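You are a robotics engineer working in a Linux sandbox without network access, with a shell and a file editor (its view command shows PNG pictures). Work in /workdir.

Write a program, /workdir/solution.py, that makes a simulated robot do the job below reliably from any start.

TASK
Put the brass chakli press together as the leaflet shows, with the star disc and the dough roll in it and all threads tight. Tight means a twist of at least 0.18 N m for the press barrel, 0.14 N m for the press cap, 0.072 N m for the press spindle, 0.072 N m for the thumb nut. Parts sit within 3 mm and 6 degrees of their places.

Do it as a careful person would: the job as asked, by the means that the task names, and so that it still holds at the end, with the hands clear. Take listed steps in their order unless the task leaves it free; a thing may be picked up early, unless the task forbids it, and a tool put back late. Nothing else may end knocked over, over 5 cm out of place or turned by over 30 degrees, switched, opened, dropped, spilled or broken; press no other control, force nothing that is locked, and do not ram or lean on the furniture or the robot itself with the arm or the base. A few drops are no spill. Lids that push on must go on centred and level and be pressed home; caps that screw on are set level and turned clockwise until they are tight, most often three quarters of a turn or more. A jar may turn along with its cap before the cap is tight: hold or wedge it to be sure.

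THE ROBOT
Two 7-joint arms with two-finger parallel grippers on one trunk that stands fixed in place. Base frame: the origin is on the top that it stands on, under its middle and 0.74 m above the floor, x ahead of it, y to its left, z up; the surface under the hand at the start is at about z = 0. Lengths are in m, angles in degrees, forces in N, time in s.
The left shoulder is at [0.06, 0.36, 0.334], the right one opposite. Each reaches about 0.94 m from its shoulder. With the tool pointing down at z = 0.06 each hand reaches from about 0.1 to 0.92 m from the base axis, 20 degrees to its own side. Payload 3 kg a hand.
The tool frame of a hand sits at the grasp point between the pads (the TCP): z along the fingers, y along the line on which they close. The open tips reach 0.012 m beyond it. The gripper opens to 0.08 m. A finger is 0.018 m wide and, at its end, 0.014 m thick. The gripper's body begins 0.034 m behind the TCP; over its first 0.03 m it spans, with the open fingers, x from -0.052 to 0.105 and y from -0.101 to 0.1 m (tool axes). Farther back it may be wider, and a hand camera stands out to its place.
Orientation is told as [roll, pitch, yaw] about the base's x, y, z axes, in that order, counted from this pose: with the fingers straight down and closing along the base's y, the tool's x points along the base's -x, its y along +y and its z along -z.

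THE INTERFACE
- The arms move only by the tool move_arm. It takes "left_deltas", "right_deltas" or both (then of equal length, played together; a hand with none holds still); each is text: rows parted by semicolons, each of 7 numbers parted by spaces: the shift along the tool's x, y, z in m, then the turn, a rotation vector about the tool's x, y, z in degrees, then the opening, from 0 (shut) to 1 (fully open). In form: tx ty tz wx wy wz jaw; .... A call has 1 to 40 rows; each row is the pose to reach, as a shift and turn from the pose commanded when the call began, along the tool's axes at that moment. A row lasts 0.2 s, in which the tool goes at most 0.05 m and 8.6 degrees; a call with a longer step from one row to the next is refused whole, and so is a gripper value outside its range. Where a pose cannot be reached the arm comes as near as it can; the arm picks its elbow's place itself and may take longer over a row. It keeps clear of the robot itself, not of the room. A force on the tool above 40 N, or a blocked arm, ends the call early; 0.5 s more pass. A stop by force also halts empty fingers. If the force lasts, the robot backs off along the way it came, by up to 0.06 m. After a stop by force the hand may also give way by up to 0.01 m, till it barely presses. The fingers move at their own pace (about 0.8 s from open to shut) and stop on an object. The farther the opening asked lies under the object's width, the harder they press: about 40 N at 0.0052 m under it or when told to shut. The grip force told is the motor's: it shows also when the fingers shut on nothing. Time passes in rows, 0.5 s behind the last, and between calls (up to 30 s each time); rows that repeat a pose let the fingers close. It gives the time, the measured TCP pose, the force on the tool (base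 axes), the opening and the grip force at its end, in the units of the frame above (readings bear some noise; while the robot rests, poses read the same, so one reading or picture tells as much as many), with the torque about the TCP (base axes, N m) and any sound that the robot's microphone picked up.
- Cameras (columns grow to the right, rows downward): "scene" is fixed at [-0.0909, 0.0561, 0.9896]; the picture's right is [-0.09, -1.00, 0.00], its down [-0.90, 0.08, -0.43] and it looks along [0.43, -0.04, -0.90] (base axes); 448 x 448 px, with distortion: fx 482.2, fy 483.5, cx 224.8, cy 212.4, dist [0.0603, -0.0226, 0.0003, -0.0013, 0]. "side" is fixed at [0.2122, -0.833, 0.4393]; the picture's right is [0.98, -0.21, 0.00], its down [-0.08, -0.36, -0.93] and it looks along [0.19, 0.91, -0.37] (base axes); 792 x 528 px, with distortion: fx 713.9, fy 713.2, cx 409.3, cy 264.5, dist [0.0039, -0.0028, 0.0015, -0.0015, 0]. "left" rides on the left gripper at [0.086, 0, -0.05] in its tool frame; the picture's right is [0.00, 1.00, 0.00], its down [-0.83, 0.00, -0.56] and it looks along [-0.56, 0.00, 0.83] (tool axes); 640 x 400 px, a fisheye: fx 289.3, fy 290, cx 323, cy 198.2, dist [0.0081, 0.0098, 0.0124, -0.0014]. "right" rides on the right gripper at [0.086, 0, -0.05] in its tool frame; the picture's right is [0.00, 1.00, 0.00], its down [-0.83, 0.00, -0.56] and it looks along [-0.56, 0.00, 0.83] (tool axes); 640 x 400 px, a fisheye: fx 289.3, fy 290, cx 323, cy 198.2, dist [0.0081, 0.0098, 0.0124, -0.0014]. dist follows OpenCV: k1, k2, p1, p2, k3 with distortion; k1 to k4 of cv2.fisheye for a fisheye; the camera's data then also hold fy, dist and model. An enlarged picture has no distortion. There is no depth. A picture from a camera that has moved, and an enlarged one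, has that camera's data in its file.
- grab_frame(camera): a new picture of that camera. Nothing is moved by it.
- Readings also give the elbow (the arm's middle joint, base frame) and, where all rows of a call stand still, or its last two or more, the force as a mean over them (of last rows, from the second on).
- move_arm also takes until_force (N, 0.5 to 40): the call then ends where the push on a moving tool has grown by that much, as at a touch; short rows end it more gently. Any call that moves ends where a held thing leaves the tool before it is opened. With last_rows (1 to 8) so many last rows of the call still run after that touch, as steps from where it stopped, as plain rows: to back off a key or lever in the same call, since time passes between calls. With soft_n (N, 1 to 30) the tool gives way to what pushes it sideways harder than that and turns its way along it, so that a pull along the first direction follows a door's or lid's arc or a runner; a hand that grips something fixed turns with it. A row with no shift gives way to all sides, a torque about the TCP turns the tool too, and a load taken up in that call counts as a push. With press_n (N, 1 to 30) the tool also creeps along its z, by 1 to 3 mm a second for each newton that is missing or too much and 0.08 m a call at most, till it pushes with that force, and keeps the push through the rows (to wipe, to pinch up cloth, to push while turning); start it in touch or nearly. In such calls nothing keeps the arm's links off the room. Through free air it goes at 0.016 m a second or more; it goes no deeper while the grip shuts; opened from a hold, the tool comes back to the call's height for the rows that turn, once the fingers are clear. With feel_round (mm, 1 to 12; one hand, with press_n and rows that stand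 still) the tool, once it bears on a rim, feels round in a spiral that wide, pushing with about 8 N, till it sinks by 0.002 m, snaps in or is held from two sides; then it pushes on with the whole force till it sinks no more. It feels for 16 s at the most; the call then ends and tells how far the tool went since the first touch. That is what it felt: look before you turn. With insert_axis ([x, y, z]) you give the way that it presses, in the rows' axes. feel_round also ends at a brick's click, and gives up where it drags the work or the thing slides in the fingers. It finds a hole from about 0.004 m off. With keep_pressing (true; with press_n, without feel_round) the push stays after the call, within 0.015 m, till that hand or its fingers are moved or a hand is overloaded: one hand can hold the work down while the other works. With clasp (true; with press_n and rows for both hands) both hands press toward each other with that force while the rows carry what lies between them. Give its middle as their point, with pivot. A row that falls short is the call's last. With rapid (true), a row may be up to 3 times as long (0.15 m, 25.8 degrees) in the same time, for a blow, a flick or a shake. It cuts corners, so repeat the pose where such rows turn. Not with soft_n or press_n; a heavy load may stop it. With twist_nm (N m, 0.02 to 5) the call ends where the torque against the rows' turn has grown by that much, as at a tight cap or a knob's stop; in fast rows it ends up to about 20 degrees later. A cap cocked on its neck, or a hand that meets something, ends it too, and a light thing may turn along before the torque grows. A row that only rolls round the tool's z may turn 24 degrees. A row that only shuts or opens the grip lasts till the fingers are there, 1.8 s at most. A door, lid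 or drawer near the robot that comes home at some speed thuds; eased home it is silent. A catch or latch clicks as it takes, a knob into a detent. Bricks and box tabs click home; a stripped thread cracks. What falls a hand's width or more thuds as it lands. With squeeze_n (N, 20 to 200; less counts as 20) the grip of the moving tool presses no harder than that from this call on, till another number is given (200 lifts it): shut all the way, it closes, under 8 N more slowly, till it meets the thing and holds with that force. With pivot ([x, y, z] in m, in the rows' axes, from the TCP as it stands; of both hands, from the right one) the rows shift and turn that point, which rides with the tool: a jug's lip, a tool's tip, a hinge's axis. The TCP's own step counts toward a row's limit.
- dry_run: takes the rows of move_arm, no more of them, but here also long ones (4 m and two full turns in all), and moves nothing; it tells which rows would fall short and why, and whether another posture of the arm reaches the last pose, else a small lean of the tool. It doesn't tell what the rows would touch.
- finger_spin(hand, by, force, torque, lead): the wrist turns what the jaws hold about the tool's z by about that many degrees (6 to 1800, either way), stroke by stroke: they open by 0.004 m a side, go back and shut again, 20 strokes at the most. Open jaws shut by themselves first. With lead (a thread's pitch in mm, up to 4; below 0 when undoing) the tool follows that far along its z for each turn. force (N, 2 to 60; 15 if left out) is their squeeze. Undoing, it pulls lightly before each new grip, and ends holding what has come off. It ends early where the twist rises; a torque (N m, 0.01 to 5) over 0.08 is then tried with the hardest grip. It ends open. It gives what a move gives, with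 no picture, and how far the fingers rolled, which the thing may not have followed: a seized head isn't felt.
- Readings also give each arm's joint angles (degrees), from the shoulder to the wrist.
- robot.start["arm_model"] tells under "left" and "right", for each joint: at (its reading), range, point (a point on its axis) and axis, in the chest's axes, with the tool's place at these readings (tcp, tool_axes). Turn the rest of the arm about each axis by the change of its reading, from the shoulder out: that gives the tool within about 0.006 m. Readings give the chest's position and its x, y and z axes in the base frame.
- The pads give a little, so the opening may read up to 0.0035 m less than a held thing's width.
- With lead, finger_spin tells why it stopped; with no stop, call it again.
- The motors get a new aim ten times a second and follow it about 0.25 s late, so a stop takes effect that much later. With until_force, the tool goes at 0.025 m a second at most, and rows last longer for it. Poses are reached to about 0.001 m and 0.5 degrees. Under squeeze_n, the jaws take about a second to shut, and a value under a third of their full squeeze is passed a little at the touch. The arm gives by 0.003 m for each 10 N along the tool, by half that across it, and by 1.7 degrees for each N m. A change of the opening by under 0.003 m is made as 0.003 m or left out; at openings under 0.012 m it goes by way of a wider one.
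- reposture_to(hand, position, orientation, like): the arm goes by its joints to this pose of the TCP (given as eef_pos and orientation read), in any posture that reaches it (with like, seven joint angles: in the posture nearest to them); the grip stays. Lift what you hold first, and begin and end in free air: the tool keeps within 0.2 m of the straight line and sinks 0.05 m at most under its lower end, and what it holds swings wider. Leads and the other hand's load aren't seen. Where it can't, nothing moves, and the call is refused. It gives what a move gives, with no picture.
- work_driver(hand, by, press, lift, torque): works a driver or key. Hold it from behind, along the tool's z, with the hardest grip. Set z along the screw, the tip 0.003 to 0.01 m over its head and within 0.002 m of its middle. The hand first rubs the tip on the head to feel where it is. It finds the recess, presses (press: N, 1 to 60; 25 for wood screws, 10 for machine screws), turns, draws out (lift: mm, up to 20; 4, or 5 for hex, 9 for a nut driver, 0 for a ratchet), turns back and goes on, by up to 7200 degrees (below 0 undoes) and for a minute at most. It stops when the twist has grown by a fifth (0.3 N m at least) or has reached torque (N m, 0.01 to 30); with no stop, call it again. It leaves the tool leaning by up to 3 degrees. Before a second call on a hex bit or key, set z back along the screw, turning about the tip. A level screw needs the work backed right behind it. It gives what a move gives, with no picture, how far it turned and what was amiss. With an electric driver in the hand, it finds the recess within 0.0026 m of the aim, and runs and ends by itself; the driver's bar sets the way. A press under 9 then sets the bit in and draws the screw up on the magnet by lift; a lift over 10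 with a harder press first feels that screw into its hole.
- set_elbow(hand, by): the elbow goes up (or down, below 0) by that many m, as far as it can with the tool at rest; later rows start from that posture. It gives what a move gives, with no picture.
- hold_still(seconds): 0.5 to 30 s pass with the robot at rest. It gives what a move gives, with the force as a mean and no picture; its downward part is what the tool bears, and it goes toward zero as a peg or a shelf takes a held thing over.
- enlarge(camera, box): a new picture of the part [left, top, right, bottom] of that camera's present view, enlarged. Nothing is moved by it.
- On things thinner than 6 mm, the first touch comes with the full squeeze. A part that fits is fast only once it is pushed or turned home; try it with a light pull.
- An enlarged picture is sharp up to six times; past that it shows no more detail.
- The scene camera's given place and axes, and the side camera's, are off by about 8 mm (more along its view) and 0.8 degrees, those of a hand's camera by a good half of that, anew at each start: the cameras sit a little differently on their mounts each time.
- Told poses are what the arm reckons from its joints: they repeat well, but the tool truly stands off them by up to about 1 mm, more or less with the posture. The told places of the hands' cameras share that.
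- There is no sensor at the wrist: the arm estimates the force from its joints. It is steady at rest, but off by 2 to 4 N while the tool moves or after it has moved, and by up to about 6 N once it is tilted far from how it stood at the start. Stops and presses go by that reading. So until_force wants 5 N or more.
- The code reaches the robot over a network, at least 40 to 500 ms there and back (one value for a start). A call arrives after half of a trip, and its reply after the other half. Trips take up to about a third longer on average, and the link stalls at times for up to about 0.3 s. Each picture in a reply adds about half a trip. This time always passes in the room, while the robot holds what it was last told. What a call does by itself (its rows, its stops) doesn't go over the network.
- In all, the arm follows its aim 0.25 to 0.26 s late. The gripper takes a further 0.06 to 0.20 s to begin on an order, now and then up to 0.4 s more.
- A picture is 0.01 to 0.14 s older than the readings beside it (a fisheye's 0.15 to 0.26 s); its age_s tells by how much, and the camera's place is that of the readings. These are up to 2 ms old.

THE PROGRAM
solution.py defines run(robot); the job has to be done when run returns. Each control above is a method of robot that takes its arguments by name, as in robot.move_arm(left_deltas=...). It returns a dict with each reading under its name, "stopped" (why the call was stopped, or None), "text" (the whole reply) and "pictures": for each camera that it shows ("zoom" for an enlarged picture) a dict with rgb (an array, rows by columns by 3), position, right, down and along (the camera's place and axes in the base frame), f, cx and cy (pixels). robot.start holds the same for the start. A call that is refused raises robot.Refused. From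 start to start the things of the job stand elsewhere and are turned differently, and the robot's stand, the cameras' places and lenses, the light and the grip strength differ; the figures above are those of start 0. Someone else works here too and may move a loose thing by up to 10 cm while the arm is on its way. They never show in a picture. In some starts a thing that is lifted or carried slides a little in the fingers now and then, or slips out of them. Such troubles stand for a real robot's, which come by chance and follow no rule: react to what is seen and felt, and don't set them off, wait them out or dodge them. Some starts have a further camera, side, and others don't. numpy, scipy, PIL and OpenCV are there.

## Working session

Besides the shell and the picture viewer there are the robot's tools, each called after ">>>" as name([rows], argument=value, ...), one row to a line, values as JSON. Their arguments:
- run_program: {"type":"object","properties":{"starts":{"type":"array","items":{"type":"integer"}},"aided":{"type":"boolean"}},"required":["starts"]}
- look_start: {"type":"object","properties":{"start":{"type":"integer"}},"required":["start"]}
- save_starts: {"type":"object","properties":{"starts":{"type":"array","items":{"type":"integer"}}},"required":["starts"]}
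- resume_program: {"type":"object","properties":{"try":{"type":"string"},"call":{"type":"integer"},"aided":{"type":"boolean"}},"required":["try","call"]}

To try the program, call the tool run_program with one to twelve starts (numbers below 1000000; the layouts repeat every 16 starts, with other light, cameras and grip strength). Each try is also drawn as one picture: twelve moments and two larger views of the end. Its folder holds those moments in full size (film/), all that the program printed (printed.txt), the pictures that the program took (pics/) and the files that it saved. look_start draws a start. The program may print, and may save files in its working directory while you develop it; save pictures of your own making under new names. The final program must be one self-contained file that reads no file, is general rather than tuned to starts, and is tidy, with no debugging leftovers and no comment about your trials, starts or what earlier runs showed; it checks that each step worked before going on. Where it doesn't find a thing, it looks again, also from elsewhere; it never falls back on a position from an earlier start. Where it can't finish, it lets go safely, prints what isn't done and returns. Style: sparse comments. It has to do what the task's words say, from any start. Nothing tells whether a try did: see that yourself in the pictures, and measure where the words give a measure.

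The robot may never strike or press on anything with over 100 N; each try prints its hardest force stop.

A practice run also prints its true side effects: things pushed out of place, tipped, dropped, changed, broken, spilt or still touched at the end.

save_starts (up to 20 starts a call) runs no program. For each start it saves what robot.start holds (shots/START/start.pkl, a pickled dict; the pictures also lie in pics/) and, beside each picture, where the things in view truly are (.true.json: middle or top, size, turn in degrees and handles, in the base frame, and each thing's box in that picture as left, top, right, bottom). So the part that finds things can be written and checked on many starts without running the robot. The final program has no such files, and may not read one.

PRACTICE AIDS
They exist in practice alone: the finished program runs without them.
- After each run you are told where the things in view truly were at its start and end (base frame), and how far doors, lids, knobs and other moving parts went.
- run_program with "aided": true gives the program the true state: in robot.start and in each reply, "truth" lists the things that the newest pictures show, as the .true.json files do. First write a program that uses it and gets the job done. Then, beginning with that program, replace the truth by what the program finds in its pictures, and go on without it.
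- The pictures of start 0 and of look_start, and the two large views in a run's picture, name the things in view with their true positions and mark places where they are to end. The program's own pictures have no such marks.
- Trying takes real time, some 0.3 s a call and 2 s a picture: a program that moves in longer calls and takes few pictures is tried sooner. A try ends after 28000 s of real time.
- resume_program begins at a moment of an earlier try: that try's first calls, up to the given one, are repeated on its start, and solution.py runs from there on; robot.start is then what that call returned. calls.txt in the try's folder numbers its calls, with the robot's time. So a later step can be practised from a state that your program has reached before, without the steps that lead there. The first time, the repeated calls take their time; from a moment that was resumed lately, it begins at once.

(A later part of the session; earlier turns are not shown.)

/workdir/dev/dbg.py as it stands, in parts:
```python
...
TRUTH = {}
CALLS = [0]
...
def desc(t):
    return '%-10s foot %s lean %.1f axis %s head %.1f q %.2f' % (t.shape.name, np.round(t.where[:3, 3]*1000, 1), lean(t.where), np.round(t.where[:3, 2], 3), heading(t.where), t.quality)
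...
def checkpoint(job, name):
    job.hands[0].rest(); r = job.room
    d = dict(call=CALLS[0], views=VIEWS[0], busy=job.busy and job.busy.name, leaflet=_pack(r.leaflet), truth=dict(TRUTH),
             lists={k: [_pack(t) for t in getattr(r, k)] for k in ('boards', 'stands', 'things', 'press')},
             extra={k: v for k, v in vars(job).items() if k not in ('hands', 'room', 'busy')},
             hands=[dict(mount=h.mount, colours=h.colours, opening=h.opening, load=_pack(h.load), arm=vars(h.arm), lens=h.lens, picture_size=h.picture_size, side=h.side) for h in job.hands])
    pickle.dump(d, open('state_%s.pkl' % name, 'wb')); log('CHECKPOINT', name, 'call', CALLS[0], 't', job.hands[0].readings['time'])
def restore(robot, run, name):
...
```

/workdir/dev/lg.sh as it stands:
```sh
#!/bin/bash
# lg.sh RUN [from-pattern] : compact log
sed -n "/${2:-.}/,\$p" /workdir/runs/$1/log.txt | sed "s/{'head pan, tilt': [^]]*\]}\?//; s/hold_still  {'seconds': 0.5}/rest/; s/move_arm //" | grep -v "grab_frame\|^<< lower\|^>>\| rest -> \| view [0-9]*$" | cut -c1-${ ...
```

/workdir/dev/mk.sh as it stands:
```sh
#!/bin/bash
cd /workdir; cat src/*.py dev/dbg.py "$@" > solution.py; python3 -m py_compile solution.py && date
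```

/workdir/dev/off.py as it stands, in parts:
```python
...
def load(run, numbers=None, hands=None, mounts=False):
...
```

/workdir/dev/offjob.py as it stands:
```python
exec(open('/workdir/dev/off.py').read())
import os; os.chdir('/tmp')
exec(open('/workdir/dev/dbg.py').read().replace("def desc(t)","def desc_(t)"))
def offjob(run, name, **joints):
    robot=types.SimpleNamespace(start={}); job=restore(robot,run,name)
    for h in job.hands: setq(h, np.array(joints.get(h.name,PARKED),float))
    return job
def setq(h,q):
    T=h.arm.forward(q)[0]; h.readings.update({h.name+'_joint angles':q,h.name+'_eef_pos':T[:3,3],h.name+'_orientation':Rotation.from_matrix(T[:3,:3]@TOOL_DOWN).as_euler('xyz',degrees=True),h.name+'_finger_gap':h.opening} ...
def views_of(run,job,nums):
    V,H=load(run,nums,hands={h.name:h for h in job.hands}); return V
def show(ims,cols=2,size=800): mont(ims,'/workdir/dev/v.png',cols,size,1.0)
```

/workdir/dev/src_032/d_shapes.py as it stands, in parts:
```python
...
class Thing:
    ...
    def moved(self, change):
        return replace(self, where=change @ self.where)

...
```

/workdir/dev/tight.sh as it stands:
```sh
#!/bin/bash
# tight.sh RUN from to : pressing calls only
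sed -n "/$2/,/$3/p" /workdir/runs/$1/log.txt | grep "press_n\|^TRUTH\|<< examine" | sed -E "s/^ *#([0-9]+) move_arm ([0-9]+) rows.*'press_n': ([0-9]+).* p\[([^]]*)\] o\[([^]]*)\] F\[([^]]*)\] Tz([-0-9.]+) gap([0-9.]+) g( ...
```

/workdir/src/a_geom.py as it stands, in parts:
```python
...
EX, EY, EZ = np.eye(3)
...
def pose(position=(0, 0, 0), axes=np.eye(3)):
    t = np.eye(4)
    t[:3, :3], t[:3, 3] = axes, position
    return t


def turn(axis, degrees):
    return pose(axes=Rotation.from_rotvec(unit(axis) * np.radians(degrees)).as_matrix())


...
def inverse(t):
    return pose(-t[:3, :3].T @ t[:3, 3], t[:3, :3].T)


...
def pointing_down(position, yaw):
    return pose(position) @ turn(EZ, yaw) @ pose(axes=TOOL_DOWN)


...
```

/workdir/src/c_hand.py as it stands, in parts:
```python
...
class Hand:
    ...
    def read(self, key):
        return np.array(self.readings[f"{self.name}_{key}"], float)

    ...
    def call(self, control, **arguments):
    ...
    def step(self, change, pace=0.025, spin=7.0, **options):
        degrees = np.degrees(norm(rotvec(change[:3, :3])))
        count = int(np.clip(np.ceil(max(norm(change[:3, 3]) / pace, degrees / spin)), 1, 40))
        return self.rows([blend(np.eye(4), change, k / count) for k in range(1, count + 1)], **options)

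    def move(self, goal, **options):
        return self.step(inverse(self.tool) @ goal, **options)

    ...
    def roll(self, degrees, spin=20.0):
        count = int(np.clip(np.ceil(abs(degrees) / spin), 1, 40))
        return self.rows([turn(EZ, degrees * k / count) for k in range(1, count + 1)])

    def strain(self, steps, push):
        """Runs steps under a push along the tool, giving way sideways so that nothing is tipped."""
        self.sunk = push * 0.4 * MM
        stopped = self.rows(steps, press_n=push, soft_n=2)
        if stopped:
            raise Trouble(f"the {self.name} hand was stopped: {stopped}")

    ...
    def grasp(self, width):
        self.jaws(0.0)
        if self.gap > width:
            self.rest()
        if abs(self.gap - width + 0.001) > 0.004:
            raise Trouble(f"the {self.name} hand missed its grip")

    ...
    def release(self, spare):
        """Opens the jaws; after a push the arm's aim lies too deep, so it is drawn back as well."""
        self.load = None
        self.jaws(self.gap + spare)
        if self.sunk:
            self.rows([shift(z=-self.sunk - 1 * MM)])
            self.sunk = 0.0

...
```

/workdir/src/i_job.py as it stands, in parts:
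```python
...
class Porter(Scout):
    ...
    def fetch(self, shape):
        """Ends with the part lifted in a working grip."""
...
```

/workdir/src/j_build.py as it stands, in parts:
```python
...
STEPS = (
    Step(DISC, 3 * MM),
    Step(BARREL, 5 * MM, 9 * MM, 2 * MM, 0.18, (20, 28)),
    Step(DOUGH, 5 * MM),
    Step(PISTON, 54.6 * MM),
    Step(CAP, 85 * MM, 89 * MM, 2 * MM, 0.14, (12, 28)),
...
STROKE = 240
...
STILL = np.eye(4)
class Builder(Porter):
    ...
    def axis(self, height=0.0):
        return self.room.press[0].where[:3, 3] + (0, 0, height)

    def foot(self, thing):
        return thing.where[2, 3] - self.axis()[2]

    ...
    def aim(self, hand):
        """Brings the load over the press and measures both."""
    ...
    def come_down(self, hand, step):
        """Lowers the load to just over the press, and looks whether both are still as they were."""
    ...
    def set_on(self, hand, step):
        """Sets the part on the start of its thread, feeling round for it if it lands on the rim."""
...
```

```bash
cd /workdir && grep -il "crack" runs/*/log.txt runs/036*/printed.txt; grep -ho "'sound[^}]*}" runs/036*/log.txt | cut -c1-120 | sort | uniq -c; for r in 036_start4 036_start3 032_start11; do echo $r; dev/tight.sh $r 'CHECKPOINT cap' 'CHECKPOINT spindle' | grep -v examine | cut -c1-100 | tail -n +2; grep -A1 "CHECKPOINT spindle" runs/$r/log.txt | tail -1 | cut -c1-330; done
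```

```text
036_start4
412 r32 P8 p 0.2827, 0.0302, 0.1836 o 0.0, -0.3, 132.4 F -0.8, 0.0, 7.8 T -0.04 0.0171 g34.9
418 r14 P8 p 0.2829, 0.0293, 0.1803 o -0.4, 0.0, 133.6 F -0.6, 0.8, 8.1 T -0.02 0.0171 g34.9
424 r14 P8 p 0.2828, 0.0299, 0.1775 o -0.1, 0.3, 134.4 F 0.8, -1.7, 5.4 T -0.13 0.0171 g34.8
430 r14 P8 p 0.2826, 0.0297, 0.1743 o 0.1, 0.5, 136.6 F 2.1, 0.0, 6.4 T 0.11 0.0171 g35.4
436 r14 P8 p 0.2837, 0.0296, 0.1709 o 0.1, 0.3, 138.2 F -0.9, -2.7, 7.8 T -0.02 0.0171 g35.4
442 r14 P8 p 0.2823, 0.0298, 0.1674 o -0.1, 0.2, 139.7 F -0.9, 0.6, 4.6 T 0.04 0.0168 g35.1
448 r4 P19 p 0.2819, 0.0298, 0.1664 o -0.2, -0.2, -9.6 F 0.8, 2.2, 17.1 T -0.00 0.0168 g34.7
449 r4 P19 p 0.2826, 0.0292, 0.166 o 0.0, -0.3, -39.3 F 1.2, -1.0, 17.4 T -0.16 0.0168 g34.9
450 r4 P19 p 0.2829, 0.029, 0.166 o 0.0, -0.2, -69.2 F -0.9, 0.2, 17.2 T -0.22 0.0168 g34.9
451 r4 P19 p 0.2824, 0.0293, 0.1658 o 0.2, -0.4, -98.8 F 1.6, 0.1, 16.7 T -0.23 0.0168 g35.3
452 r4 P19 p 0.2826, 0.0286, 0.1657 o 0.2, -0.1, -128.8 F -2.1, -2.3, 18.2 T -0.28 0.0168 g35.3
453 r4 P19 p 0.282, 0.0286, 0.1652 o 0.3, 0.0, -158.5 F 1.4, -0.6, 20.4 T -0.23 0.0168 g34.2
TRUTH ring [281, 28] t0 z[0, 14] | star disc [280, 28] t0 z[3, 5] | dough roll [280, 29] t0 z[5, 55] | piston [281, 28] t0 z[55, 88] | crank [190, -248] t0 z[8, 51] | barrel [281, 28] t0 z[5, 95] | cap [281, 28] t0 z[85, 112] | spindle [281, 28] t0 z[88, 190] | thumb nut [394, -48] t90 z[-3, 25] | ribbon disc [365, 315] t0 z[22,
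036_start3
406 r32 P8 p 0.2842, 0.0272, 0.1837 o -0.8, 1.7, 131.5 F -2.3, -0.7, 6.3 T -0.14 0.0170 g31.9
412 r14 P8 p 0.2844, 0.0268, 0.18 o 0.0, 0.6, 132.2 F 0.7, 1.7, 6.7 T -0.28 0.0168 g32.1
418 r14 P8 p 0.2852, 0.026, 0.1771 o -0.3, 0.4, 136.4 F 0.5, -1.7, 6.1 T -0.05 0.0170 g31.5
424 r14 P8 p 0.2846, 0.0267, 0.173 o -0.3, 1.0, 137.7 F 0.4, 0.8, 6.2 T -0.28 0.0170 g31.9
430 r14 P8 p 0.285, 0.0264, 0.1693 o 0.1, 0.1, 138.5 F 1.9, -0.6, 8.2 T -0.00 0.0168 g31.5
436 r14 P8 p 0.2855, 0.0264, 0.1655 o 0.1, 1.3, 140.8 F 0.5, -1.8, 6.3 T -0.09 0.0170 g32.2
442 r4 P19 p 0.2853, 0.0264, 0.1658 o -0.3, -0.6, -9.9 F -2.6, 2.2, 17.8 T -0.03 0.0170 g31.7
443 r4 P19 p 0.2852, 0.0265, 0.1652 o 0.0, -0.7, -39.9 F 2.3, 0.0, 14.1 T -0.09 0.0170 g32.2
444 r4 P19 p 0.2853, 0.0263, 0.1647 o 0.1, -0.6, -69.7 F -1.6, 2.9, 21.0 T -0.12 0.0170 g32.1
445 r4 P19 p 0.2851, 0.0264, 0.1641 o 0.4, -0.5, -99.6 F 0.0, -0.2, 14.2 T -0.22 0.0170 g31.8
446 r4 P19 p 0.2851, 0.0266, 0.1628 o 0.4, -0.2, -129.8 F -3.1, 0.2, 18.5 T -0.30 0.0170 g32.3
447 r4 P19 p 0.2848, 0.0267, 0.1623 o 0.3, 0.2, -159.5 F 0.7, -1.2, 15.5 T -0.14 0.0170 g31.7
TRUTH ring [284, 28] t0 z[0, 14] | star disc [285, 28] t0 z[3, 5] | dough roll [284, 28] t0 z[5, 55] | piston [285, 27] t0 z[55, 88] | crank [252, -252] t0 z[8, 51] | barrel [284, 28] t0 z[5, 95] | cap [284, 28] t0 z[87, 114] | spindle [284, 28] t0 z[88, 190] | thumb nut [241, -314] t90 z[-3, 25] | sieve disc [365, 184] t0 z[22,
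032_start11
533 r32 P8 p 0.2315, -0.0191, 0.1831 o 0.1, -0.3, 124.0 F -0.5, 3.7, 7.5 T -0.05 0.0170 g33
539 r14 P8 p 0.232, -0.0191, 0.1805 o 0.1, 0.1, 127.8 F 0.9, 0.5, 5.4 T -0.06 0.0170 g33
545 r14 P8 p 0.2311, -0.0196, 0.1773 o -0.5, 0.5, 128.3 F -0.9, 2.5, 5.4 T -0.06 0.0173 g33
551 r14 P8 p 0.2311, -0.0195, 0.1741 o 0.4, 0.1, 128.9 F 1.7, 0.3, 5.5 T -0.01 0.0170 g33
557 r14 P8 p 0.2312, -0.0196, 0.1701 o -0.2, 0.2, 131.3 F -1.5, 1.0, 6.5 T 0.15 0.0170 g32
563 r14 P8 p 0.2313, -0.0199, 0.1671 o 0.0, 0.2, 130.8 F 1.3, 0.7, 4.9 T 0.02 0.0170 g34
569 r4 P22 p 0.232, -0.0205, 0.1652 o -0.1, -0.3, -17.5 F -0.1, 5.1, 18.2 T 0.07 0.0170 g33
570 r4 P22 p 0.2323, -0.0211, 0.164 o 0.1, -0.3, -47.1 F 0.5, 1.0, 22.1 T -0.36 0.0170 g33
571 r4 P22 p 0.2319, -0.0214, 0.164 o 0.1, 0.0, -77.3 F -0.5, 1.2, 21.7 T -0.21 0.0170 g33
572 r4 P22 p 0.2325, -0.0209, 0.1639 o 0.0, 0.0, -106.9 F -0.4, 2.8, 21.2 T -0.32 0.0170 g33
573 r4 P22 p 0.2322, -0.0211, 0.1639 o 0.1, 0.1, -136.9 F -0.2, -0.9, 22.3 T -0.25 0.0170 g32
574 r4 P22 p 0.2328, -0.0211, 0.1639 o 0.0, 0.0, -166.5 F 1.7, 2.3, 21.2 T -0.40 0.0170 g32
TRUTH ring [233, -21] t0 z[0, 14] | star disc [234, -22] t0 z[3, 5] | dough roll [234, -20] t0 z[5, 55] | piston [234, -22] t0 z[55, 88] | crank [251, -318] t0 z[8, 51] | barrel [233, -21] t0 z[5, 95] | cap [233, -21] t0 z[85, 112] | spindle [233, -21] t0 z[88, 190] | thumb nut [158, -167] t0 z[8, 25] | sieve disc [315, 125] t0 
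```

```bash
cd /workdir && grep -n "CHECKPOINT" runs/036_start*/log.txt | cut -d: -f1,3 | cut -c6-; dev/lg.sh 036_start3 'CHECKPOINT spindle' 175 | sed -n '/<< aim/,/<< examine/p' | head -48 | sed 's/q\[[^]]*\]//'; grep -h "measure_load [0-9.]*s spindle" runs/03[26]_start*/log.txt | cut -c1-150
```

```text
036_start1/log.txt:CHECKPOINT known call 66 t 88.8
036_start1/log.txt:CHECKPOINT star call 107 t 142.4
036_start1/log.txt:CHECKPOINT barrel call 339 t 500.5
036_start1/log.txt:CHECKPOINT dough call 384 t 560.0
036_start1/log.txt:CHECKPOINT piston call 453 t 657.3
036_start1/log.txt:CHECKPOINT cap call 521 t 766.5
036_start3/log.txt:CHECKPOINT known call 66 t 93.4
036_start3/log.txt:CHECKPOINT star call 108 t 150.9
036_start3/log.txt:CHECKPOINT barrel call 213 t 329.5
036_start3/log.txt:CHECKPOINT dough call 258 t 398.5
036_start3/log.txt:CHECKPOINT piston call 302 t 461.8
036_start3/log.txt:CHECKPOINT cap call 372 t 580.1
036_start3/log.txt:CHECKPOINT spindle call 458 t 730.4
036_start4/log.txt:CHECKPOINT known call 66 t 84.4
036_start4/log.txt:CHECKPOINT star call 108 t 136.4
036_start4/log.txt:CHECKPOINT barrel call 218 t 322.9
036_start4/log.txt:CHECKPOINT dough call 264 t 384.9
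036_start4/log.txt:CHECKPOINT piston call 308 t 441.6
036_start4/log.txt:CHECKPOINT cap call 378 t 550.9
036_start4/log.txt:CHECKPOINT spindle call 464 t 691.0
036_start4/log.txt:CHECKPOINT crank call 567 t 854.1
036_start9/log.txt:CHECKPOINT known call 66 t 89.6
036_start9/log.txt:CHECKPOINT star call 107 t 144.1
<< aim 0.4s 
   #485 reposture_to   -> l t776.9 p[0.2854, 0.0266, 0.2447] o[0.2, 0.0, 12.2] F[0.0, -0.4, -2.8] Tz-0.17 gap0.0185 g31.8   
<< wind_for 0.0s 
   #486 5 rows to 0.001 0.0011 0.0234 -0 0.12 0 0 {'until_force': 8.0} -> l t778.6 p[0.284, 0.0279, 0.2212] o[0.1, 0.0, 12.2] F[-1.0, -0.7, -2.0] Tz-0.23 gap0.0185 g32.4 q[58,
   #487 3 rows to 0.0002 0 0.0059 -0.1 0.12 0 0 {'until_force': 8.0} -> l t779.8 p[0.2842, 0.0278, 0.2149] o[0.2, 0.0, 12.2] F[0.0, -1.0, -1.7] Tz-0.26 gap0.0185 g32.3 q[58, -
   #488 2 rows to 0.0005 0.0002 0.0026 -0 0.12 0 0 {'until_force': 8.0} -> l t780.9 p[0.2833, 0.027, 0.2128] o[0.2, 0.0, 12.2] F[0.0, -1.3, -1.5] Tz-0.26 gap0.0185 g31.9 q[58,
      fit(come_down) press      foot [283.4  27.7  -0. ] lean 0.0 axis [-0. -0.  1.] head 1.3 q 0.80
      fit(measure_load) crank      foot [ 0.1 -0.3 13.8] lean 179.8 axis [-0.     0.003 -1.   ] head 179.5 q 0.47
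      fit(measure_load) crank      foot [ 0.  -0.3 13.8] lean 179.8 axis [-0.     0.003 -1.   ] head 179.4 q 0.47
      fit(measure_load) crank      foot [-0.  -0.3 13.9] lean 179.8 axis [-0.     0.003 -1.   ] head 179.4 q 0.47
      fit(measure_load) crank      foot [ 0.2 -0.  25.8] lean 179.8 axis [ 0.002  0.004 -1.   ] head 179.7 q 0.00
<< measure_load 0.1s crank      foot [ 0.1 -0.3 13.8] lean 179.8 axis [-0.     0.003 -1.   ] head 179.5 q 0.47
   #491 2 rows to -0.0002 0.0005 0.0027 0.02 -0.01 -0 0 {'until_force': 6.0} -> l t783.5 p[0.2837, 0.0284, 0.2099] o[0.1, 0.0, 12.2] F[0.3, -1.8, -1.3] Tz-0.26 gap0.0185 g32.0
   #492 2 rows to 0.0002 -0.0003 0.0026 -0.08 -0.01 -0 0 {'until_force': 6.0} -> l t784.6 p[0.2828, 0.0277, 0.2073] o[0.2, 0.0, 12.2] F[0.4, -1.9, -1.0] Tz-0.19 gap0.0185 g31.
<< come_down 0.2s 
   #493 2 rows to -0.0004 0.0001 0.0075 0.02 -0.01 -0 0 {'until_force': 5.0} -> l t785.7 p[0.2839, 0.0277, 0.1995] o[0.1, 0.0, 12.2] F[0.0, -0.9, -0.7] Tz-0.24 gap0.0185 g31.7
   #494 3 rows to 0.0002 0.0003 0.0057 -0.08 -0.01 -0 0 {'until_force': 5.0} -> l t787.2 p[0.2832, 0.028, 0.1956] o[0.2, 0.0, 12.2] F[0.4, -0.6, 0.1] Tz-0.13 gap0.0185 g31.9 q
   #495 9 rows to 0 0 0 0 0 20 0 {'press_n': 5, 'soft_n': 2} -> l t789.7 p[0.2833, 0.0277, 0.1937] o[0.2, 0.6, -7.8] F[0.6, -0.7, 1.5] Tz-0.13 gap0.0187 g32.2 q[59, -11, -3, 1
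   #496 9 rows to 0 0 0 0 0 20 0 {'press_n': 5, 'soft_n': 2} -> l t791.5 p[0.2831, 0.0279, 0.1941] o[0.0, 0.9, -14.8] F[0.7, -1.7, 0.7] Tz-0.13 gap0.0187 g31.5 q[60, -11, -4, 
<< slip_on TROUBLE the left hand was stopped: stopped in row 6 (left hand): the force on the tool passed its limit at 40 N (the readings are from after the stop); the commande
<< put_on TROUBLE the left hand was stopped: stopped in row 6 (left hand): the force on the tool passed its limit at 40 N (the readings are from after the stop); the commanded
TRUTH ring [284, 28] t0 z[0, 14] | star disc [285, 28] t0 z[3, 5] | dough roll [284, 28] t0 z[5, 55] | piston [285, 27] t0 z[54, 87] | crank [313, 20] t2 z[178, 224] | barrel 
   #497 4 rows to 0.0009 0 -0.06 0 0 0 0  -> l t792.9 p[0.2831, 0.0283, 0.2539] o[0.0, 0.8, -14.7] F[1.4, -0.6, -1.9] Tz0.07 gap0.0187 g32.1   
<< back_off 0.0s 
   #498 reposture_to   -> l t796.5 p[0.2837, 0.0278, 0.3308] o[-0.1, 0.2, -119.8] F[0.3, -0.1, -2.6] Tz-0.12 gap0.0187 g32.2   
   #501 reposture_to   -> l t801.0 p[0.2833, 0.0282, 0.3303] o[-0.1, 0.1, 140.5] F[-0.2, 0.1, -2.2] Tz-0.25 gap0.0187 g31.4   
<< locate_press 0.3s press      foot [283.5  28.2  -0.2] lean 0.0 axis [ 0. -0.  1.] head 3.1 q 0.72
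<< search_press 0.5s 
<< recover 0.7s 
   #504 reposture_to   -> l t806.6 p[0.284, 0.0285, 0.2442] o[0.2, 0.0, -100.3] F[-0.7, -0.4, -1.1] Tz-0.29 gap0.0185 g31.7   
   #507 reposture_to   -> l t811.6 p[0.2836, 0.0282, 0.2445] o[0.0, 0.3, 140.3] F[0.9, -0.3, -2.4] Tz-0.20 gap0.0185 g31.6   
      fit(measure_load) crank      foot [-0.  -0.  13.2] lean 179.4 axis [-0.01   0.002 -1.   ] head 179.7 q 0.91
      fit(measure_load) crank      foot [-0.1 -0.1 13.3] lean 179.4 axis [-0.01   0.002 -1.   ] head 179.7 q 0.91
      fit(measure_load) crank      foot [-0.2 -0.1 13.3] lean 179.5 axis [-0.009  0.002 -1.   ] head 179.7 q 0.91
      fit(measure_load) crank      foot [ 0.  -0.3 25.8] lean 179.8 axis [-0.     0.003 -1.   ] head 179.4 q 0.00
<< measure_load 0.1s crank      foot [-0.  -0.  13.2] lean 179.4 axis [-0.01   0.002 -1.   ] head 179.7 q 0.91
<< locate_press 0.1s press      foot [283.6  27.8  -0.2] lean 0.0 axis [-0.  0.  1.] head 1.7 q 0.71
<< aim 0.4s 
   #510 reposture_to   -> l t819.6 p[0.284, 0.0282, 0.2448] o[-0.6, -0.2, 11.8] F[0.3, 0.7, -0.6] Tz-0.24 gap0.0185 g32.2   
<< wind_for 0.0s 
   #511 5 rows to 0.0006 0 0.0241 -0.74 -0.36 0 0 {'until_force': 8.0} -> l t821.2 p[0.2837, 0.0276, 0.2207] o[0.4, -0.8, 12.2] F[0.1, 0.1, -1.0] Tz-0.28 gap0.0185 g31.8 q[58,
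   #512 3 rows to 0.0002 0.0001 0.006 0.26 0.24 0.4 0 {'until_force': 8.0} -> l t822.5 p[0.2838, 0.0282, 0.2141] o[0.2, -0.1, 11.8] F[0.8, -0.2, -1.0] Tz-0.20 gap0.0185 g31.9 
   #513 2 rows to 0.0004 -0.0004 0.0024 0.06 -0.46 -0 0 {'until_force': 8.0} -> l t823.6 p[0.283, 0.0273, 0.2118] o[0.0, -0.7, 11.7] F[0.6, 0.0, -1.0] Tz-0.22 gap0.0185 g31.6 
      fit(come_down) press      foot [283.4  27.8  -0.1] lean 0.0 axis [-0. -0.  1.] head 1.7 q 0.75
      fit(measure_load) crank      foot [-0.   0.  13.3] lean 179.3 axis [-0.012  0.002 -1.   ] head 179.7 q 0.50
      fit(measure_load) crank      foot [-0.1 -0.1 13.3] lean 179.2 axis [-0.014  0.002 -1.   ] head 179.6 q 0.44
      fit(measure_load) crank      foot [-0.1 -0.1 13.3] lean 179.2 axis [-0.014  0.002 -1.   ] head 179.7 q 0.44
      fit(measure_load) crank      foot [ 0.1 -0.  25.2] lean 179.4 axis [-0.01   0.002 -1.   ] head 179.7 q 0.00
<< measure_load 0.1s spindle    foot [-1.1  0.4 78.5] lean 179.0 axis [ 0.017 -0.004 -1.   ] head 59.7 q 0.88
<< measure_load 0.0s spindle    foot [-1.   0.4 78.8] lean 179.5 axis [ 0.008 -0.003 -1.   ] head 59.7 q 0.89
<< measure_load 0.2s spindle    foot [-1.3  0.  80. ] lean 179.5 axis [ 0.009 -0.001 -1.   ] head -105.0 q 0.81
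<< measure_load 0.1s spindle    foot [-1.5  0.1 79.9] lean 179.2 axis [ 0.014 -0.    -1.   ] head -105.0 q 0.81
<< measure_load 0.2s spindle    foot [-0.7 -0.3 79.4] lean 179.1 axis [ 0.015  0.005 -1.   ] head 74.9 q 0.87
<< measure_load 0.1s spindle    foot [ 0.1 -0.3 79.4] lean 179.6 axis [ 0.005  0.005 -1.   ] head 74.9 q 0.81
<< measure_load 0.1s spindle    foot [-0.7 -0.1 79. ] lean 179.2 axis [ 0.014  0.001 -1.   ] head 59.7 q 0.93
<< measure_load 0.1s spindle    foot [ 1.  -0.1 78.9] lean 179.7 axis [-0.005  0.001 -1.   ] head 59.7 q 0.94
```

```bash
cd /workdir && python3 - <<'E'
import pickle
for run,name in (('036_start3','cap'),('036_start3','spindle'),('036_start4','cap'),('036_start4','spindle'),('036_start1','cap')):
    d=pickle.load(open(f'runs/{run}/state_{name}.pkl','rb'),) if 0 else None
import sys; exec(open('/workdir/dev/offjob.py').read())
for run,name in (('036_start3','cap'),('036_start3','spindle'),('036_start4','cap'),('036_start4','spindle'),('036_start1','cap')):
    d=pickle.load(open(f'/workdir/runs/{run}/state_{name}.pkl','rb')); print(run,name)
    for n,t in d['truth'].items():
        if any(k in n for k in ('ring','barrel','cap','spindle','piston','dough')): print('  ',{k:v for k,v in t.items() if k not in ('box',)})
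E
```

```text
036_start3 cap
   {'name': 'press ring', 'centre': [0.285, 0.026, 0.007], 'size': [0.058, 0.058, 0.014], 'yaw': -82.0, 'tilt': 0, 'foot_top_z': [0.0, 0.014]}
   {'name': 'dough roll', 'centre': [0.285, 0.027, 0.03], 'size': [0.041, 0.041, 0.05], 'yaw': -107.0, 'tilt': 0, 'foot_top_z': [0.005, 0.055]}
   {'name': 'press piston', 'centre': [0.286, 0.026, 0.072], 'size': [0.043, 0.043, 0.033], 'yaw': 37.0, 'tilt': 0, 'foot_top_z': [0.055, 0.088]}
   {'name': 'press barrel', 'centre': [0.285, 0.026, 0.05], 'size': [0.05, 0.05, 0.09], 'yaw': -171.0, 'tilt': 0, 'foot_top_z': [0.005, 0.095]}
   {'name': 'press cap', 'centre': [0.285, 0.026, 0.099], 'size': [0.058, 0.058, 0.027], 'yaw': 127.0, 'tilt': 0, 'foot_top_z': [0.085, 0.112]}
   {'name': 'press spindle', 'centre': [0.366, -0.251, 0.059], 'size': [0.018, 0.018, 0.102], 'yaw': 87.0, 'tilt': 0, 'foot_top_z': [0.008, 0.11]}
036_start3 spindle
   {'name': 'press ring', 'centre': [0.284, 0.028, 0.007], 'size': [0.058, 0.058, 0.014], 'yaw': -84.0, 'tilt': 0, 'foot_top_z': [0.0, 0.014]}
   {'name': 'dough roll', 'centre': [0.284, 0.028, 0.03], 'size': [0.041, 0.041, 0.05], 'yaw': -108.0, 'tilt': 0, 'foot_top_z': [0.005, 0.055]}
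   {'name': 'press piston', 'centre': [0.285, 0.027, 0.071], 'size': [0.043, 0.043, 0.033], 'yaw': 36.0, 'tilt': 0, 'foot_top_z': [0.055, 0.088]}
   {'name': 'press barrel', 'centre': [0.284, 0.028, 0.05], 'size': [0.05, 0.05, 0.09], 'yaw': -173.0, 'tilt': 0, 'foot_top_z': [0.005, 0.095]}
   {'name': 'press cap', 'centre': [0.284, 0.028, 0.1], 'size': [0.058, 0.058, 0.027], 'yaw': 125.0, 'tilt': 0, 'foot_top_z': [0.087, 0.114]}
   {'name': 'press spindle', 'centre': [0.284, 0.028, 0.139], 'size': [0.018, 0.018, 0.102], 'yaw': 36.0, 'tilt': 0, 'foot_top_z': [0.088, 0.19]}
036_start4 cap
   {'name': 'press ring', 'centre': [0.283, 0.03, 0.007], 'size': [0.058, 0.058, 0.014], 'yaw': -134.0, 'tilt': 0, 'foot_top_z': [0.0, 0.014]}
   {'name': 'dough roll', 'centre': [0.283, 0.029, 0.03], 'size': [0.041, 0.041, 0.05], 'yaw': -59.0, 'tilt': 0, 'foot_top_z': [0.005, 0.055]}
   {'name': 'press piston', 'centre': [0.284, 0.03, 0.072], 'size': [0.043, 0.043, 0.033], 'yaw': 59.0, 'tilt': 0, 'foot_top_z': [0.055, 0.088]}
   {'name': 'press barrel', 'centre': [0.283, 0.03, 0.05], 'size': [0.05, 0.05, 0.09], 'yaw': 109.0, 'tilt': 0, 'foot_top_z': [0.005, 0.095]}
   {'name': 'press cap', 'centre': [0.283, 0.03, 0.098], 'size': [0.058, 0.058, 0.027], 'yaw': 107.0, 'tilt': 0, 'foot_top_z': [0.085, 0.112]}
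   {'name': 'press spindle', 'centre': [0.36, -0.25, 0.059], 'size': [0.018, 0.018, 0.102], 'yaw': 90.0, 'tilt': 0, 'foot_top_z': [0.008, 0.11]}
036_start4 spindle
   {'name': 'press ring', 'centre': [0.281, 0.028, 0.007], 'size': [0.058, 0.058, 0.014], 'yaw': 87.0, 'tilt': 0, 'foot_top_z': [0.0, 0.014]}
   {'name': 'dough roll', 'centre': [0.28, 0.029, 0.03], 'size': [0.041, 0.041, 0.05], 'yaw': 163.0, 'tilt': 0, 'foot_top_z': [0.005, 0.055]}
   {'name': 'press piston', 'centre': [0.281, 0.028, 0.071], 'size': [0.043, 0.043, 0.033], 'yaw': -79.0, 'tilt': 0, 'foot_top_z': [0.055, 0.088]}
   {'name': 'press barrel', 'centre': [0.281, 0.028, 0.05], 'size': [0.05, 0.05, 0.09], 'yaw': -30.0, 'tilt': 0, 'foot_top_z': [0.005, 0.095]}
   {'name': 'press cap', 'centre': [0.281, 0.028, 0.099], 'size': [0.058, 0.058, 0.027], 'yaw': -32.0, 'tilt': 0, 'foot_top_z': [0.085, 0.112]}
   {'name': 'press spindle', 'centre': [0.281, 0.028, 0.139], 'size': [0.018, 0.018, 0.102], 'yaw': 42.0, 'tilt': 0, 'foot_top_z': [0.088, 0.19]}
036_start1 cap
   {'name': 'press ring', 'centre': [0.297, 0.137, 0.007], 'size': [0.058, 0.058, 0.014], 'yaw': 166.0, 'tilt': 0, 'foot_top_z': [0.0, 0.014]}
   {'name': 'dough roll', 'centre': [0.295, 0.136, 0.03], 'size': [0.041, 0.041, 0.05], 'yaw': -129.0, 'tilt': 0, 'foot_top_z': [0.005, 0.055]}
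   {'name': 'press piston', 'centre': [0.298, 0.137, 0.072], 'size': [0.043, 0.043, 0.033], 'yaw': 178.0, 'tilt': 0, 'foot_top_z': [0.055, 0.088]}
   {'name': 'press barrel', 'centre': [0.297, 0.137, 0.05], 'size': [0.05, 0.05, 0.09], 'yaw': -31.0, 'tilt': 0, 'foot_top_z': [0.005, 0.095]}
   {'name': 'press cap', 'centre': [0.297, 0.137, 0.098], 'size': [0.058, 0.058, 0.027], 'yaw': 170.0, 'tilt': 0, 'foot_top_z': [0.085, 0.112]}
   {'name': 'press spindle', 'centre': [0.36, -0.15, 0.059], 'size': [0.018, 0.018, 0.102], 'yaw': 90.0, 'tilt': 0, 'foot_top_z': [0.008, 0.11]}
```

```bash
cd /workdir && for r in 036_start1 036_start3 036_start4 032_start11; do echo $r; sed -n '/CHECKPOINT cap/,$p' runs/$r/log.txt | sed -n '/>> set_on/,/<< start_thread/p' | grep "#" | head -7 | sed 's/q\[[^]]*\]//; s/move_arm //; s/rows to//' | cut -c1-230; done
```

```text
036_start1
   #553 4  -0.0001 -0.0001 0.0075 -0.09 0.19 -0 0 {'until_force': 6.0} -> r t814.8 p[0.2973, 0.1368, 0.1878] o[0.2, 1.1, -133.9] F[-1.1, -0.6, 0.7] Tz0.07 gap0.0167 g42.9  STOP in row 4 (right hand): the force on the tool changed 
   #554 32  0.0005 -0.0009 0 2.3 0.42 -119.98 0 {'press_n': 8, 'soft_n': 2} -> r t821.8 p[0.2972, 0.1369, 0.1845] o[0.0, 1.9, -13.7] F[-2.4, 1.0, 6.6] Tz0.06 gap0.0167 g42.4   
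   #555 1  0 0 0 0 0 0 0.36  -> r t823.2 p[0.2971, 0.137, 0.1844] o[0.0, 1.8, -13.7] F[-1.1, 1.8, -0.5] Tz0.03 gap0.0288 g0.0   
   #556 1  0 0 -0.0042 0 0 0 0.36  -> r t824.0 p[0.2971, 0.137, 0.1845] o[0.0, 1.8, -13.7] F[-1.0, 2.2, -0.6] Tz0.01 gap0.0288 g0.0   
036_start3
   #404 4  -0.0002 -0.0003 0.0075 0.14 -0.04 -0 0 {'until_force': 6.0} -> l t632.6 p[0.285, 0.0273, 0.1874] o[0.3, 0.2, 11.7] F[-1.4, 0.4, -0.1] Tz-0.29 gap0.0170 g32.0   
   #405 3  -0.0002 -0.0003 0.004 0.04 0.06 -0.1 0 {'until_force': 6.0} -> l t634.0 p[0.2852, 0.0271, 0.1874] o[0.0, 0.2, 11.7] F[-1.2, 0.2, -0.2] Tz-0.29 gap0.0170 g32.0  STOP in row 3 (left hand): the force on the tool changed by
   #406 32  0.0005 0.0003 0 0.42 -0 -120 0 {'press_n': 8, 'soft_n': 2} -> l t641.0 p[0.2842, 0.0272, 0.1837] o[-0.8, 1.7, 131.5] F[-2.3, -0.7, 6.3] Tz-0.14 gap0.0170 g31.9   
   #407 1  0 0 0 0 0 0 0.36  -> l t642.5 p[0.2842, 0.0273, 0.1836] o[-0.7, 1.7, 131.5] F[-1.0, 0.3, -0.3] Tz-0.12 gap0.0290 g0.1   
   #408 1  0 0 -0.0042 0 0 0 0.36  -> l t643.4 p[0.2842, 0.0274, 0.1843] o[-0.7, 1.7, 131.5] F[-1.1, -0.4, -0.7] Tz-0.10 gap0.0290 g0.1   
036_start4
   #410 4  -0.0002 0.0004 0.0076 0.25 0.34 0 0 {'until_force': 6.0} -> l t599.6 p[0.2834, 0.0307, 0.1875] o[-0.1, -0.1, 12.7] F[0.5, -1.2, 4.2] Tz-0.16 gap0.0171 g35.2   
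   #411 4  -0.0003 0 0.0046 -0.15 -0.16 0 0 {'until_force': 6.0} -> l t600.8 p[0.2833, 0.0303, 0.1873] o[-0.1, -0.1, 12.7] F[-0.6, -0.6, 2.1] Tz-0.12 gap0.0171 g34.9  STOP in row 3 (left hand): the force on the tool changed by as 
   #412 32  -0.0001 0.0007 -0 -0.21 -0.21 -120 0 {'press_n': 8, 'soft_n': 2} -> l t607.7 p[0.2827, 0.0302, 0.1836] o[0.0, -0.3, 132.4] F[-0.8, 0.0, 7.8] Tz-0.04 gap0.0171 g34.9   
   #413 1  0 0 0 0 0 0 0.36  -> l t609.1 p[0.2826, 0.0303, 0.1836] o[0.0, -0.3, 132.4] F[0.6, 0.2, 0.2] Tz-0.04 gap0.0291 g0.0   
   #414 1  0 0 -0.0042 0 0 0 0.36  -> l t609.9 p[0.2836, 0.0316, 0.1848] o[0.0, -0.3, 132.4] F[0.0, -0.6, -0.4] Tz-0.00 gap0.0291 g0.0   
032_start11
   #531 1  -0.0001 0 0.0024 -0.2 0.18 -0 0 {'until_force': 6.0} -> l t925.4 p[0.2315, -0.0193, 0.1917] o[-0.3, 0.4, 4.1] F[-0.8, 1.5, 1.1] Tz-0.07 gap0.0173 g33   
   #532 3  0.0004 0.0001 0.0059 -0.1 0.08 -0 0 {'until_force': 6.0} -> l t927.0 p[0.2305, -0.0191, 0.187] o[-0.2, 0.5, 4.1] F[0.0, 1.1, 1.1] Tz-0.32 gap0.0173 g32  STOP in row 3 (left hand): the force on the tool changed by as muc
   #533 32  -0.0007 -0.0007 -0 1.05 -0.42 -119.99 0 {'press_n': 8, 'soft_n': 2} -> l t934.2 p[0.2315, -0.0191, 0.1831] o[0.1, -0.3, 124.0] F[-0.5, 3.7, 7.5] Tz-0.05 gap0.0170 g33   
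   #534 1  0 0 0 0 0 0 0.36  -> l t935.9 p[0.2314, -0.0189, 0.1831] o[0.1, -0.3, 124.0] F[0.2, 2.3, 2.1] Tz-0.09 gap0.0292 g0   
   #535 1  0 0 -0.0042 0 0 0 0.36  -> l t936.9 p[0.2316, -0.0192, 0.1853] o[0.1, -0.3, 124.0] F[1.0, 2.9, 1.2] Tz-0.13 gap0.0292 g0   
```

```bash
cd /workdir && cat > dev/x63.py <<'E'
def peek(h, tag):
    h.call('grab_frame', camera=h.name)
    out=[]
    for n in ('press ring','press cap','press spindle','press piston'):
        t=TRUTH[n]; out.append('%s yaw %d t%s z%s c%s'%(n[6:], t['yaw'], t['tilt'], [round(1000*x) for x in t['foot_top_z']], [round(1000*x) for x in t['centre']]))
    print(tag, 'tool z %.1f yaw %.0f o %s Tz %.2f |'%(1000*h.tool[2,3], h.yaw, h.read('orientation')[:2], h.roll_torque), ' | '.join(out))
def run(robot):
    job=restore(robot,'036_start3','cap'); step=STEPS[5]
    job.fetch(step.shape); h=job.busy; job.aim(h); job.come_down(h,step)
    checkpoint(job,'over'); print('calls',CALLS[0], desc(h.load))
    peek(h,'over'); job.set_on(h,step); peek(h,'set')
    axis, tool, load, h.load = pose(job.axis()), h.tool, h.load, None
    for k in range(4):
        tool=h.tool
        arc = [inverse(tool) @ axis @ turn(EZ, -a) @ inverse(axis) @ tool for a in (8,16,24,32,40,48,54,60)]
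        h.strain([STILL] * 2 + arc, 8); peek(h,'first %d'%(60*k+60))
    place=job.axis(job.foot(load.moved(h.tool))+0.079); h.release(0.012); peek(h,'free')
    for k in range(5):
        h.roll(-120-h.winding,22.0); h.move(pointing_down(place,h.yaw),pace=0.01); h.grasp(0.018)
        h.strain([STILL] * 2 + [turn(EZ, a) for a in range(20, STROKE + 1, 20)], 8); place=h.tool[:3,3]; h.release(0.012); peek(h,'stroke %d'%(480+240*k))
    h.roll(-120-h.winding,22.0); h.move(pointing_down(place,h.yaw),pace=0.01); h.grasp(0.018)
    for k in range(8):
        h.strain([STILL]*2+[turn(EZ,15),turn(EZ,30)],14); peek(h,'step %d'%(1470+30*k))
E
dev/mk.sh dev/x63.py
```

```text
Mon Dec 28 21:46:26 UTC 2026
```

>>> resume_program(try="036_start3", call=372, aided=true)

```text
start 3: the program ran to its end; ended at 728 s after 101 calls; force stops 0; side effects: press spindle is still touched; picture: runs/037_start3/film.png
truly, at the start (base frame, m): press ring middle [0.285, 0.03, 0.007], turned -90.0 degrees; star disc middle [0.365, 0.254, 0.023], turned -90.0 degrees; dough roll middle [0.232, 0.316, 0.033], turned -101.0 degrees; press piston middle [0.304, 0.284, 0.025], turned -5.0 degrees; press crank middle [0.252, -0.252, 0.03], turned -11.0 degrees; press barrel middle [0.353, -0.091, 0.033], turned 124.0 degrees; press cap middle [0.211, -0.161, 0.022], turned 145.0 degrees; press spindle middle [0.366, -0.251, 0.059], turned 87.0 degrees; thumb nut middle [0.241, -0.314, 0.011], turned -4.0 degrees; chakli press leaflet middle [0.563, 0.098, 0.133], turned -95.0 degrees; sieve disc middle [0.365, 0.184, 0.023], turned -90.0 degrees; white disc board middle [0.305, 0.254, 0.011], turned -90.0 degrees; ribbon disc middle [0.366, 0.324, 0.023], turned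 -90.0 degrees; white crank board middle [0.315, -0.183, 0.022], turned -93.0 degrees
truly, at the end (base frame, m): press ring middle [0.284, 0.026, 0.007], turned 86.0 degrees; star disc middle [0.283, 0.026, 0.004], turned -38.0 degrees; dough roll middle [0.285, 0.026, 0.03], turned 62.0 degrees; press piston middle [0.284, 0.026, 0.071], turned -154.0 degrees; press crank middle [0.252, -0.252, 0.03], turned -11.0 degrees; press barrel middle [0.284, 0.026, 0.05], turned -3.0 degrees; press cap middle [0.284, 0.026, 0.098], turned -65.0 degrees; press spindle middle [0.284, 0.026, 0.139], turned -19.0 degrees; thumb nut middle [0.241, -0.314, 0.011], turned -4.0 degrees; sieve disc middle [0.365, 0.184, 0.023], turned -90.0 degrees; white crank board middle [0.315, -0.183, 0.022], turned -93.0 degrees; white disc board middle [0.305, 0.254, 0.011], turned -90.0 degrees; chakli press leaflet middle [0.563, 0.098, 0.133], turned -95.0 degrees; ribbon disc middle [0.366, 0.324, 0.023], turned -90.0 degrees
 o [ 0.  -0.1] Tz -0.09 | ring yaw -83 t0 z[0, 14] c[285, 26, 7] | cap yaw 126 t0 z[85, 112] c[285, 26, 99] | spindle yaw -25 t0 z[95, 197] c[285, 26, 146] | piston yaw 37 t0 z[55, 88] c[285, 26, 72]
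stroke 1200 tool z 170.8 yaw 140 o [0.1 0.2] Tz -0.04 | ring yaw -83 t0 z[0, 14] c[285, 26, 7] | cap yaw 126 t0 z[85, 112] c[285, 26, 99] | spindle yaw 95 t0 z[91, 194] c[285, 26, 142] | piston yaw 37 t0 z[55, 88] c[286, 26, 72]
stroke 1440 tool z 167.4 yaw 140 o [0.1 0.2] Tz -0.10 | ring yaw -83 t0 z[0, 14] c[285, 26, 7] | cap yaw 126 t0 z[85, 112] c[285, 26, 99] | spindle yaw -145 t0 z[88, 190] c[285, 26, 139] | piston yaw 37 t0 z[55, 88] c[286, 26, 71]
step 1470 tool z 166.6 yaw -9 o [-0.2  0.1] Tz -0.12 | ring yaw -83 t0 z[0, 14] c[285, 26, 7] | cap yaw 126 t0 z[85, 112] c[285, 26, 98] | spindle yaw -174 t0 z[87, 190] c[285, 26, 139] | piston yaw 37 t0 z[54, 88] c[286, 26, 71]
step 1500 tool z 166.2 yaw -39 o [-0.1 -0.3] Tz -0.25 | ring yaw -98 t0 z[0, 14] c[285, 25, 7] | cap yaw 111 t0 z[85, 112] c[285, 25, 98] | spindle yaw 157 t0 z[87, 190] c[285, 25, 139] | piston yaw 22 t0 z[54, 87] c[286, 25, 71]
step 1530 tool z 165.6 yaw -69 o [ 0.  -0.1] Tz -0.34 | ring yaw -126 t0 z[0, 14] c[286, 25, 7] | cap yaw 83 t0 z[85, 112] c[285, 25, 98] | spindle yaw 129 t0 z[87, 190] c[285, 25, 139] | piston yaw -6 t0 z[54, 87] c[286, 24, 71]
step 1560 tool z 165.4 yaw -99 o [ 0.  -0.3] Tz -0.23 | ring yaw -156 t0 z[0, 14] c[285, 25, 7] | cap yaw 53 t0 z[85, 112] c[285, 25, 98] | spindle yaw 99 t0 z[87, 190] c[285, 25, 139] | piston yaw -36 t0 z[54, 87] c[285, 25, 71]
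step 1590 tool z 165.3 yaw -129 o [ 0.  -0.2] Tz -0.22 | ring yaw 175 t0 z[0, 14] c[284, 26, 7] | cap yaw 24 t0 z[85, 112] c[284, 26, 98] | spindle yaw 69 t0 z[87, 190] c[284, 26, 139] | piston yaw -65 t0 z[54, 87] c[284, 25, 71]
step 1620 tool z 165.1 yaw -159 o [ 0.1 -0.2] Tz -0.40 | ring yaw 146 t0 z[0, 14] c[284, 26, 7] | cap yaw -6 t0 z[85, 112] c[284, 26, 98] | spindle yaw 40 t0 z[87, 190] c[284, 26, 139] | piston yaw -94 t0 z[54, 87] c[284, 25, 71]
step 1650 tool z 165.0 yaw 171 o [ 0.2 -0.2] Tz -0.21 | ring yaw 116 t0 z[0, 14] c[285, 26, 7] | cap yaw -35 t0 z[85, 112] c[285, 26, 98] | spindle yaw 10 t0 z[87, 190] c[285, 26, 139] | piston yaw -124 t0 z[54, 87] c[284, 26, 71]
step 1680 tool z 164.8 yaw 142 o [0.2 0. ] Tz -0.28 | ring yaw 86 t0 z[0, 14] c[284, 26, 7] | cap yaw -65 t0 z[85, 112] c[284, 26, 98] | spindle yaw -19 t0 z[87, 190] c[284, 26, 139] | piston yaw -154 t0 z[54, 87] c[284, 26, 71]
```

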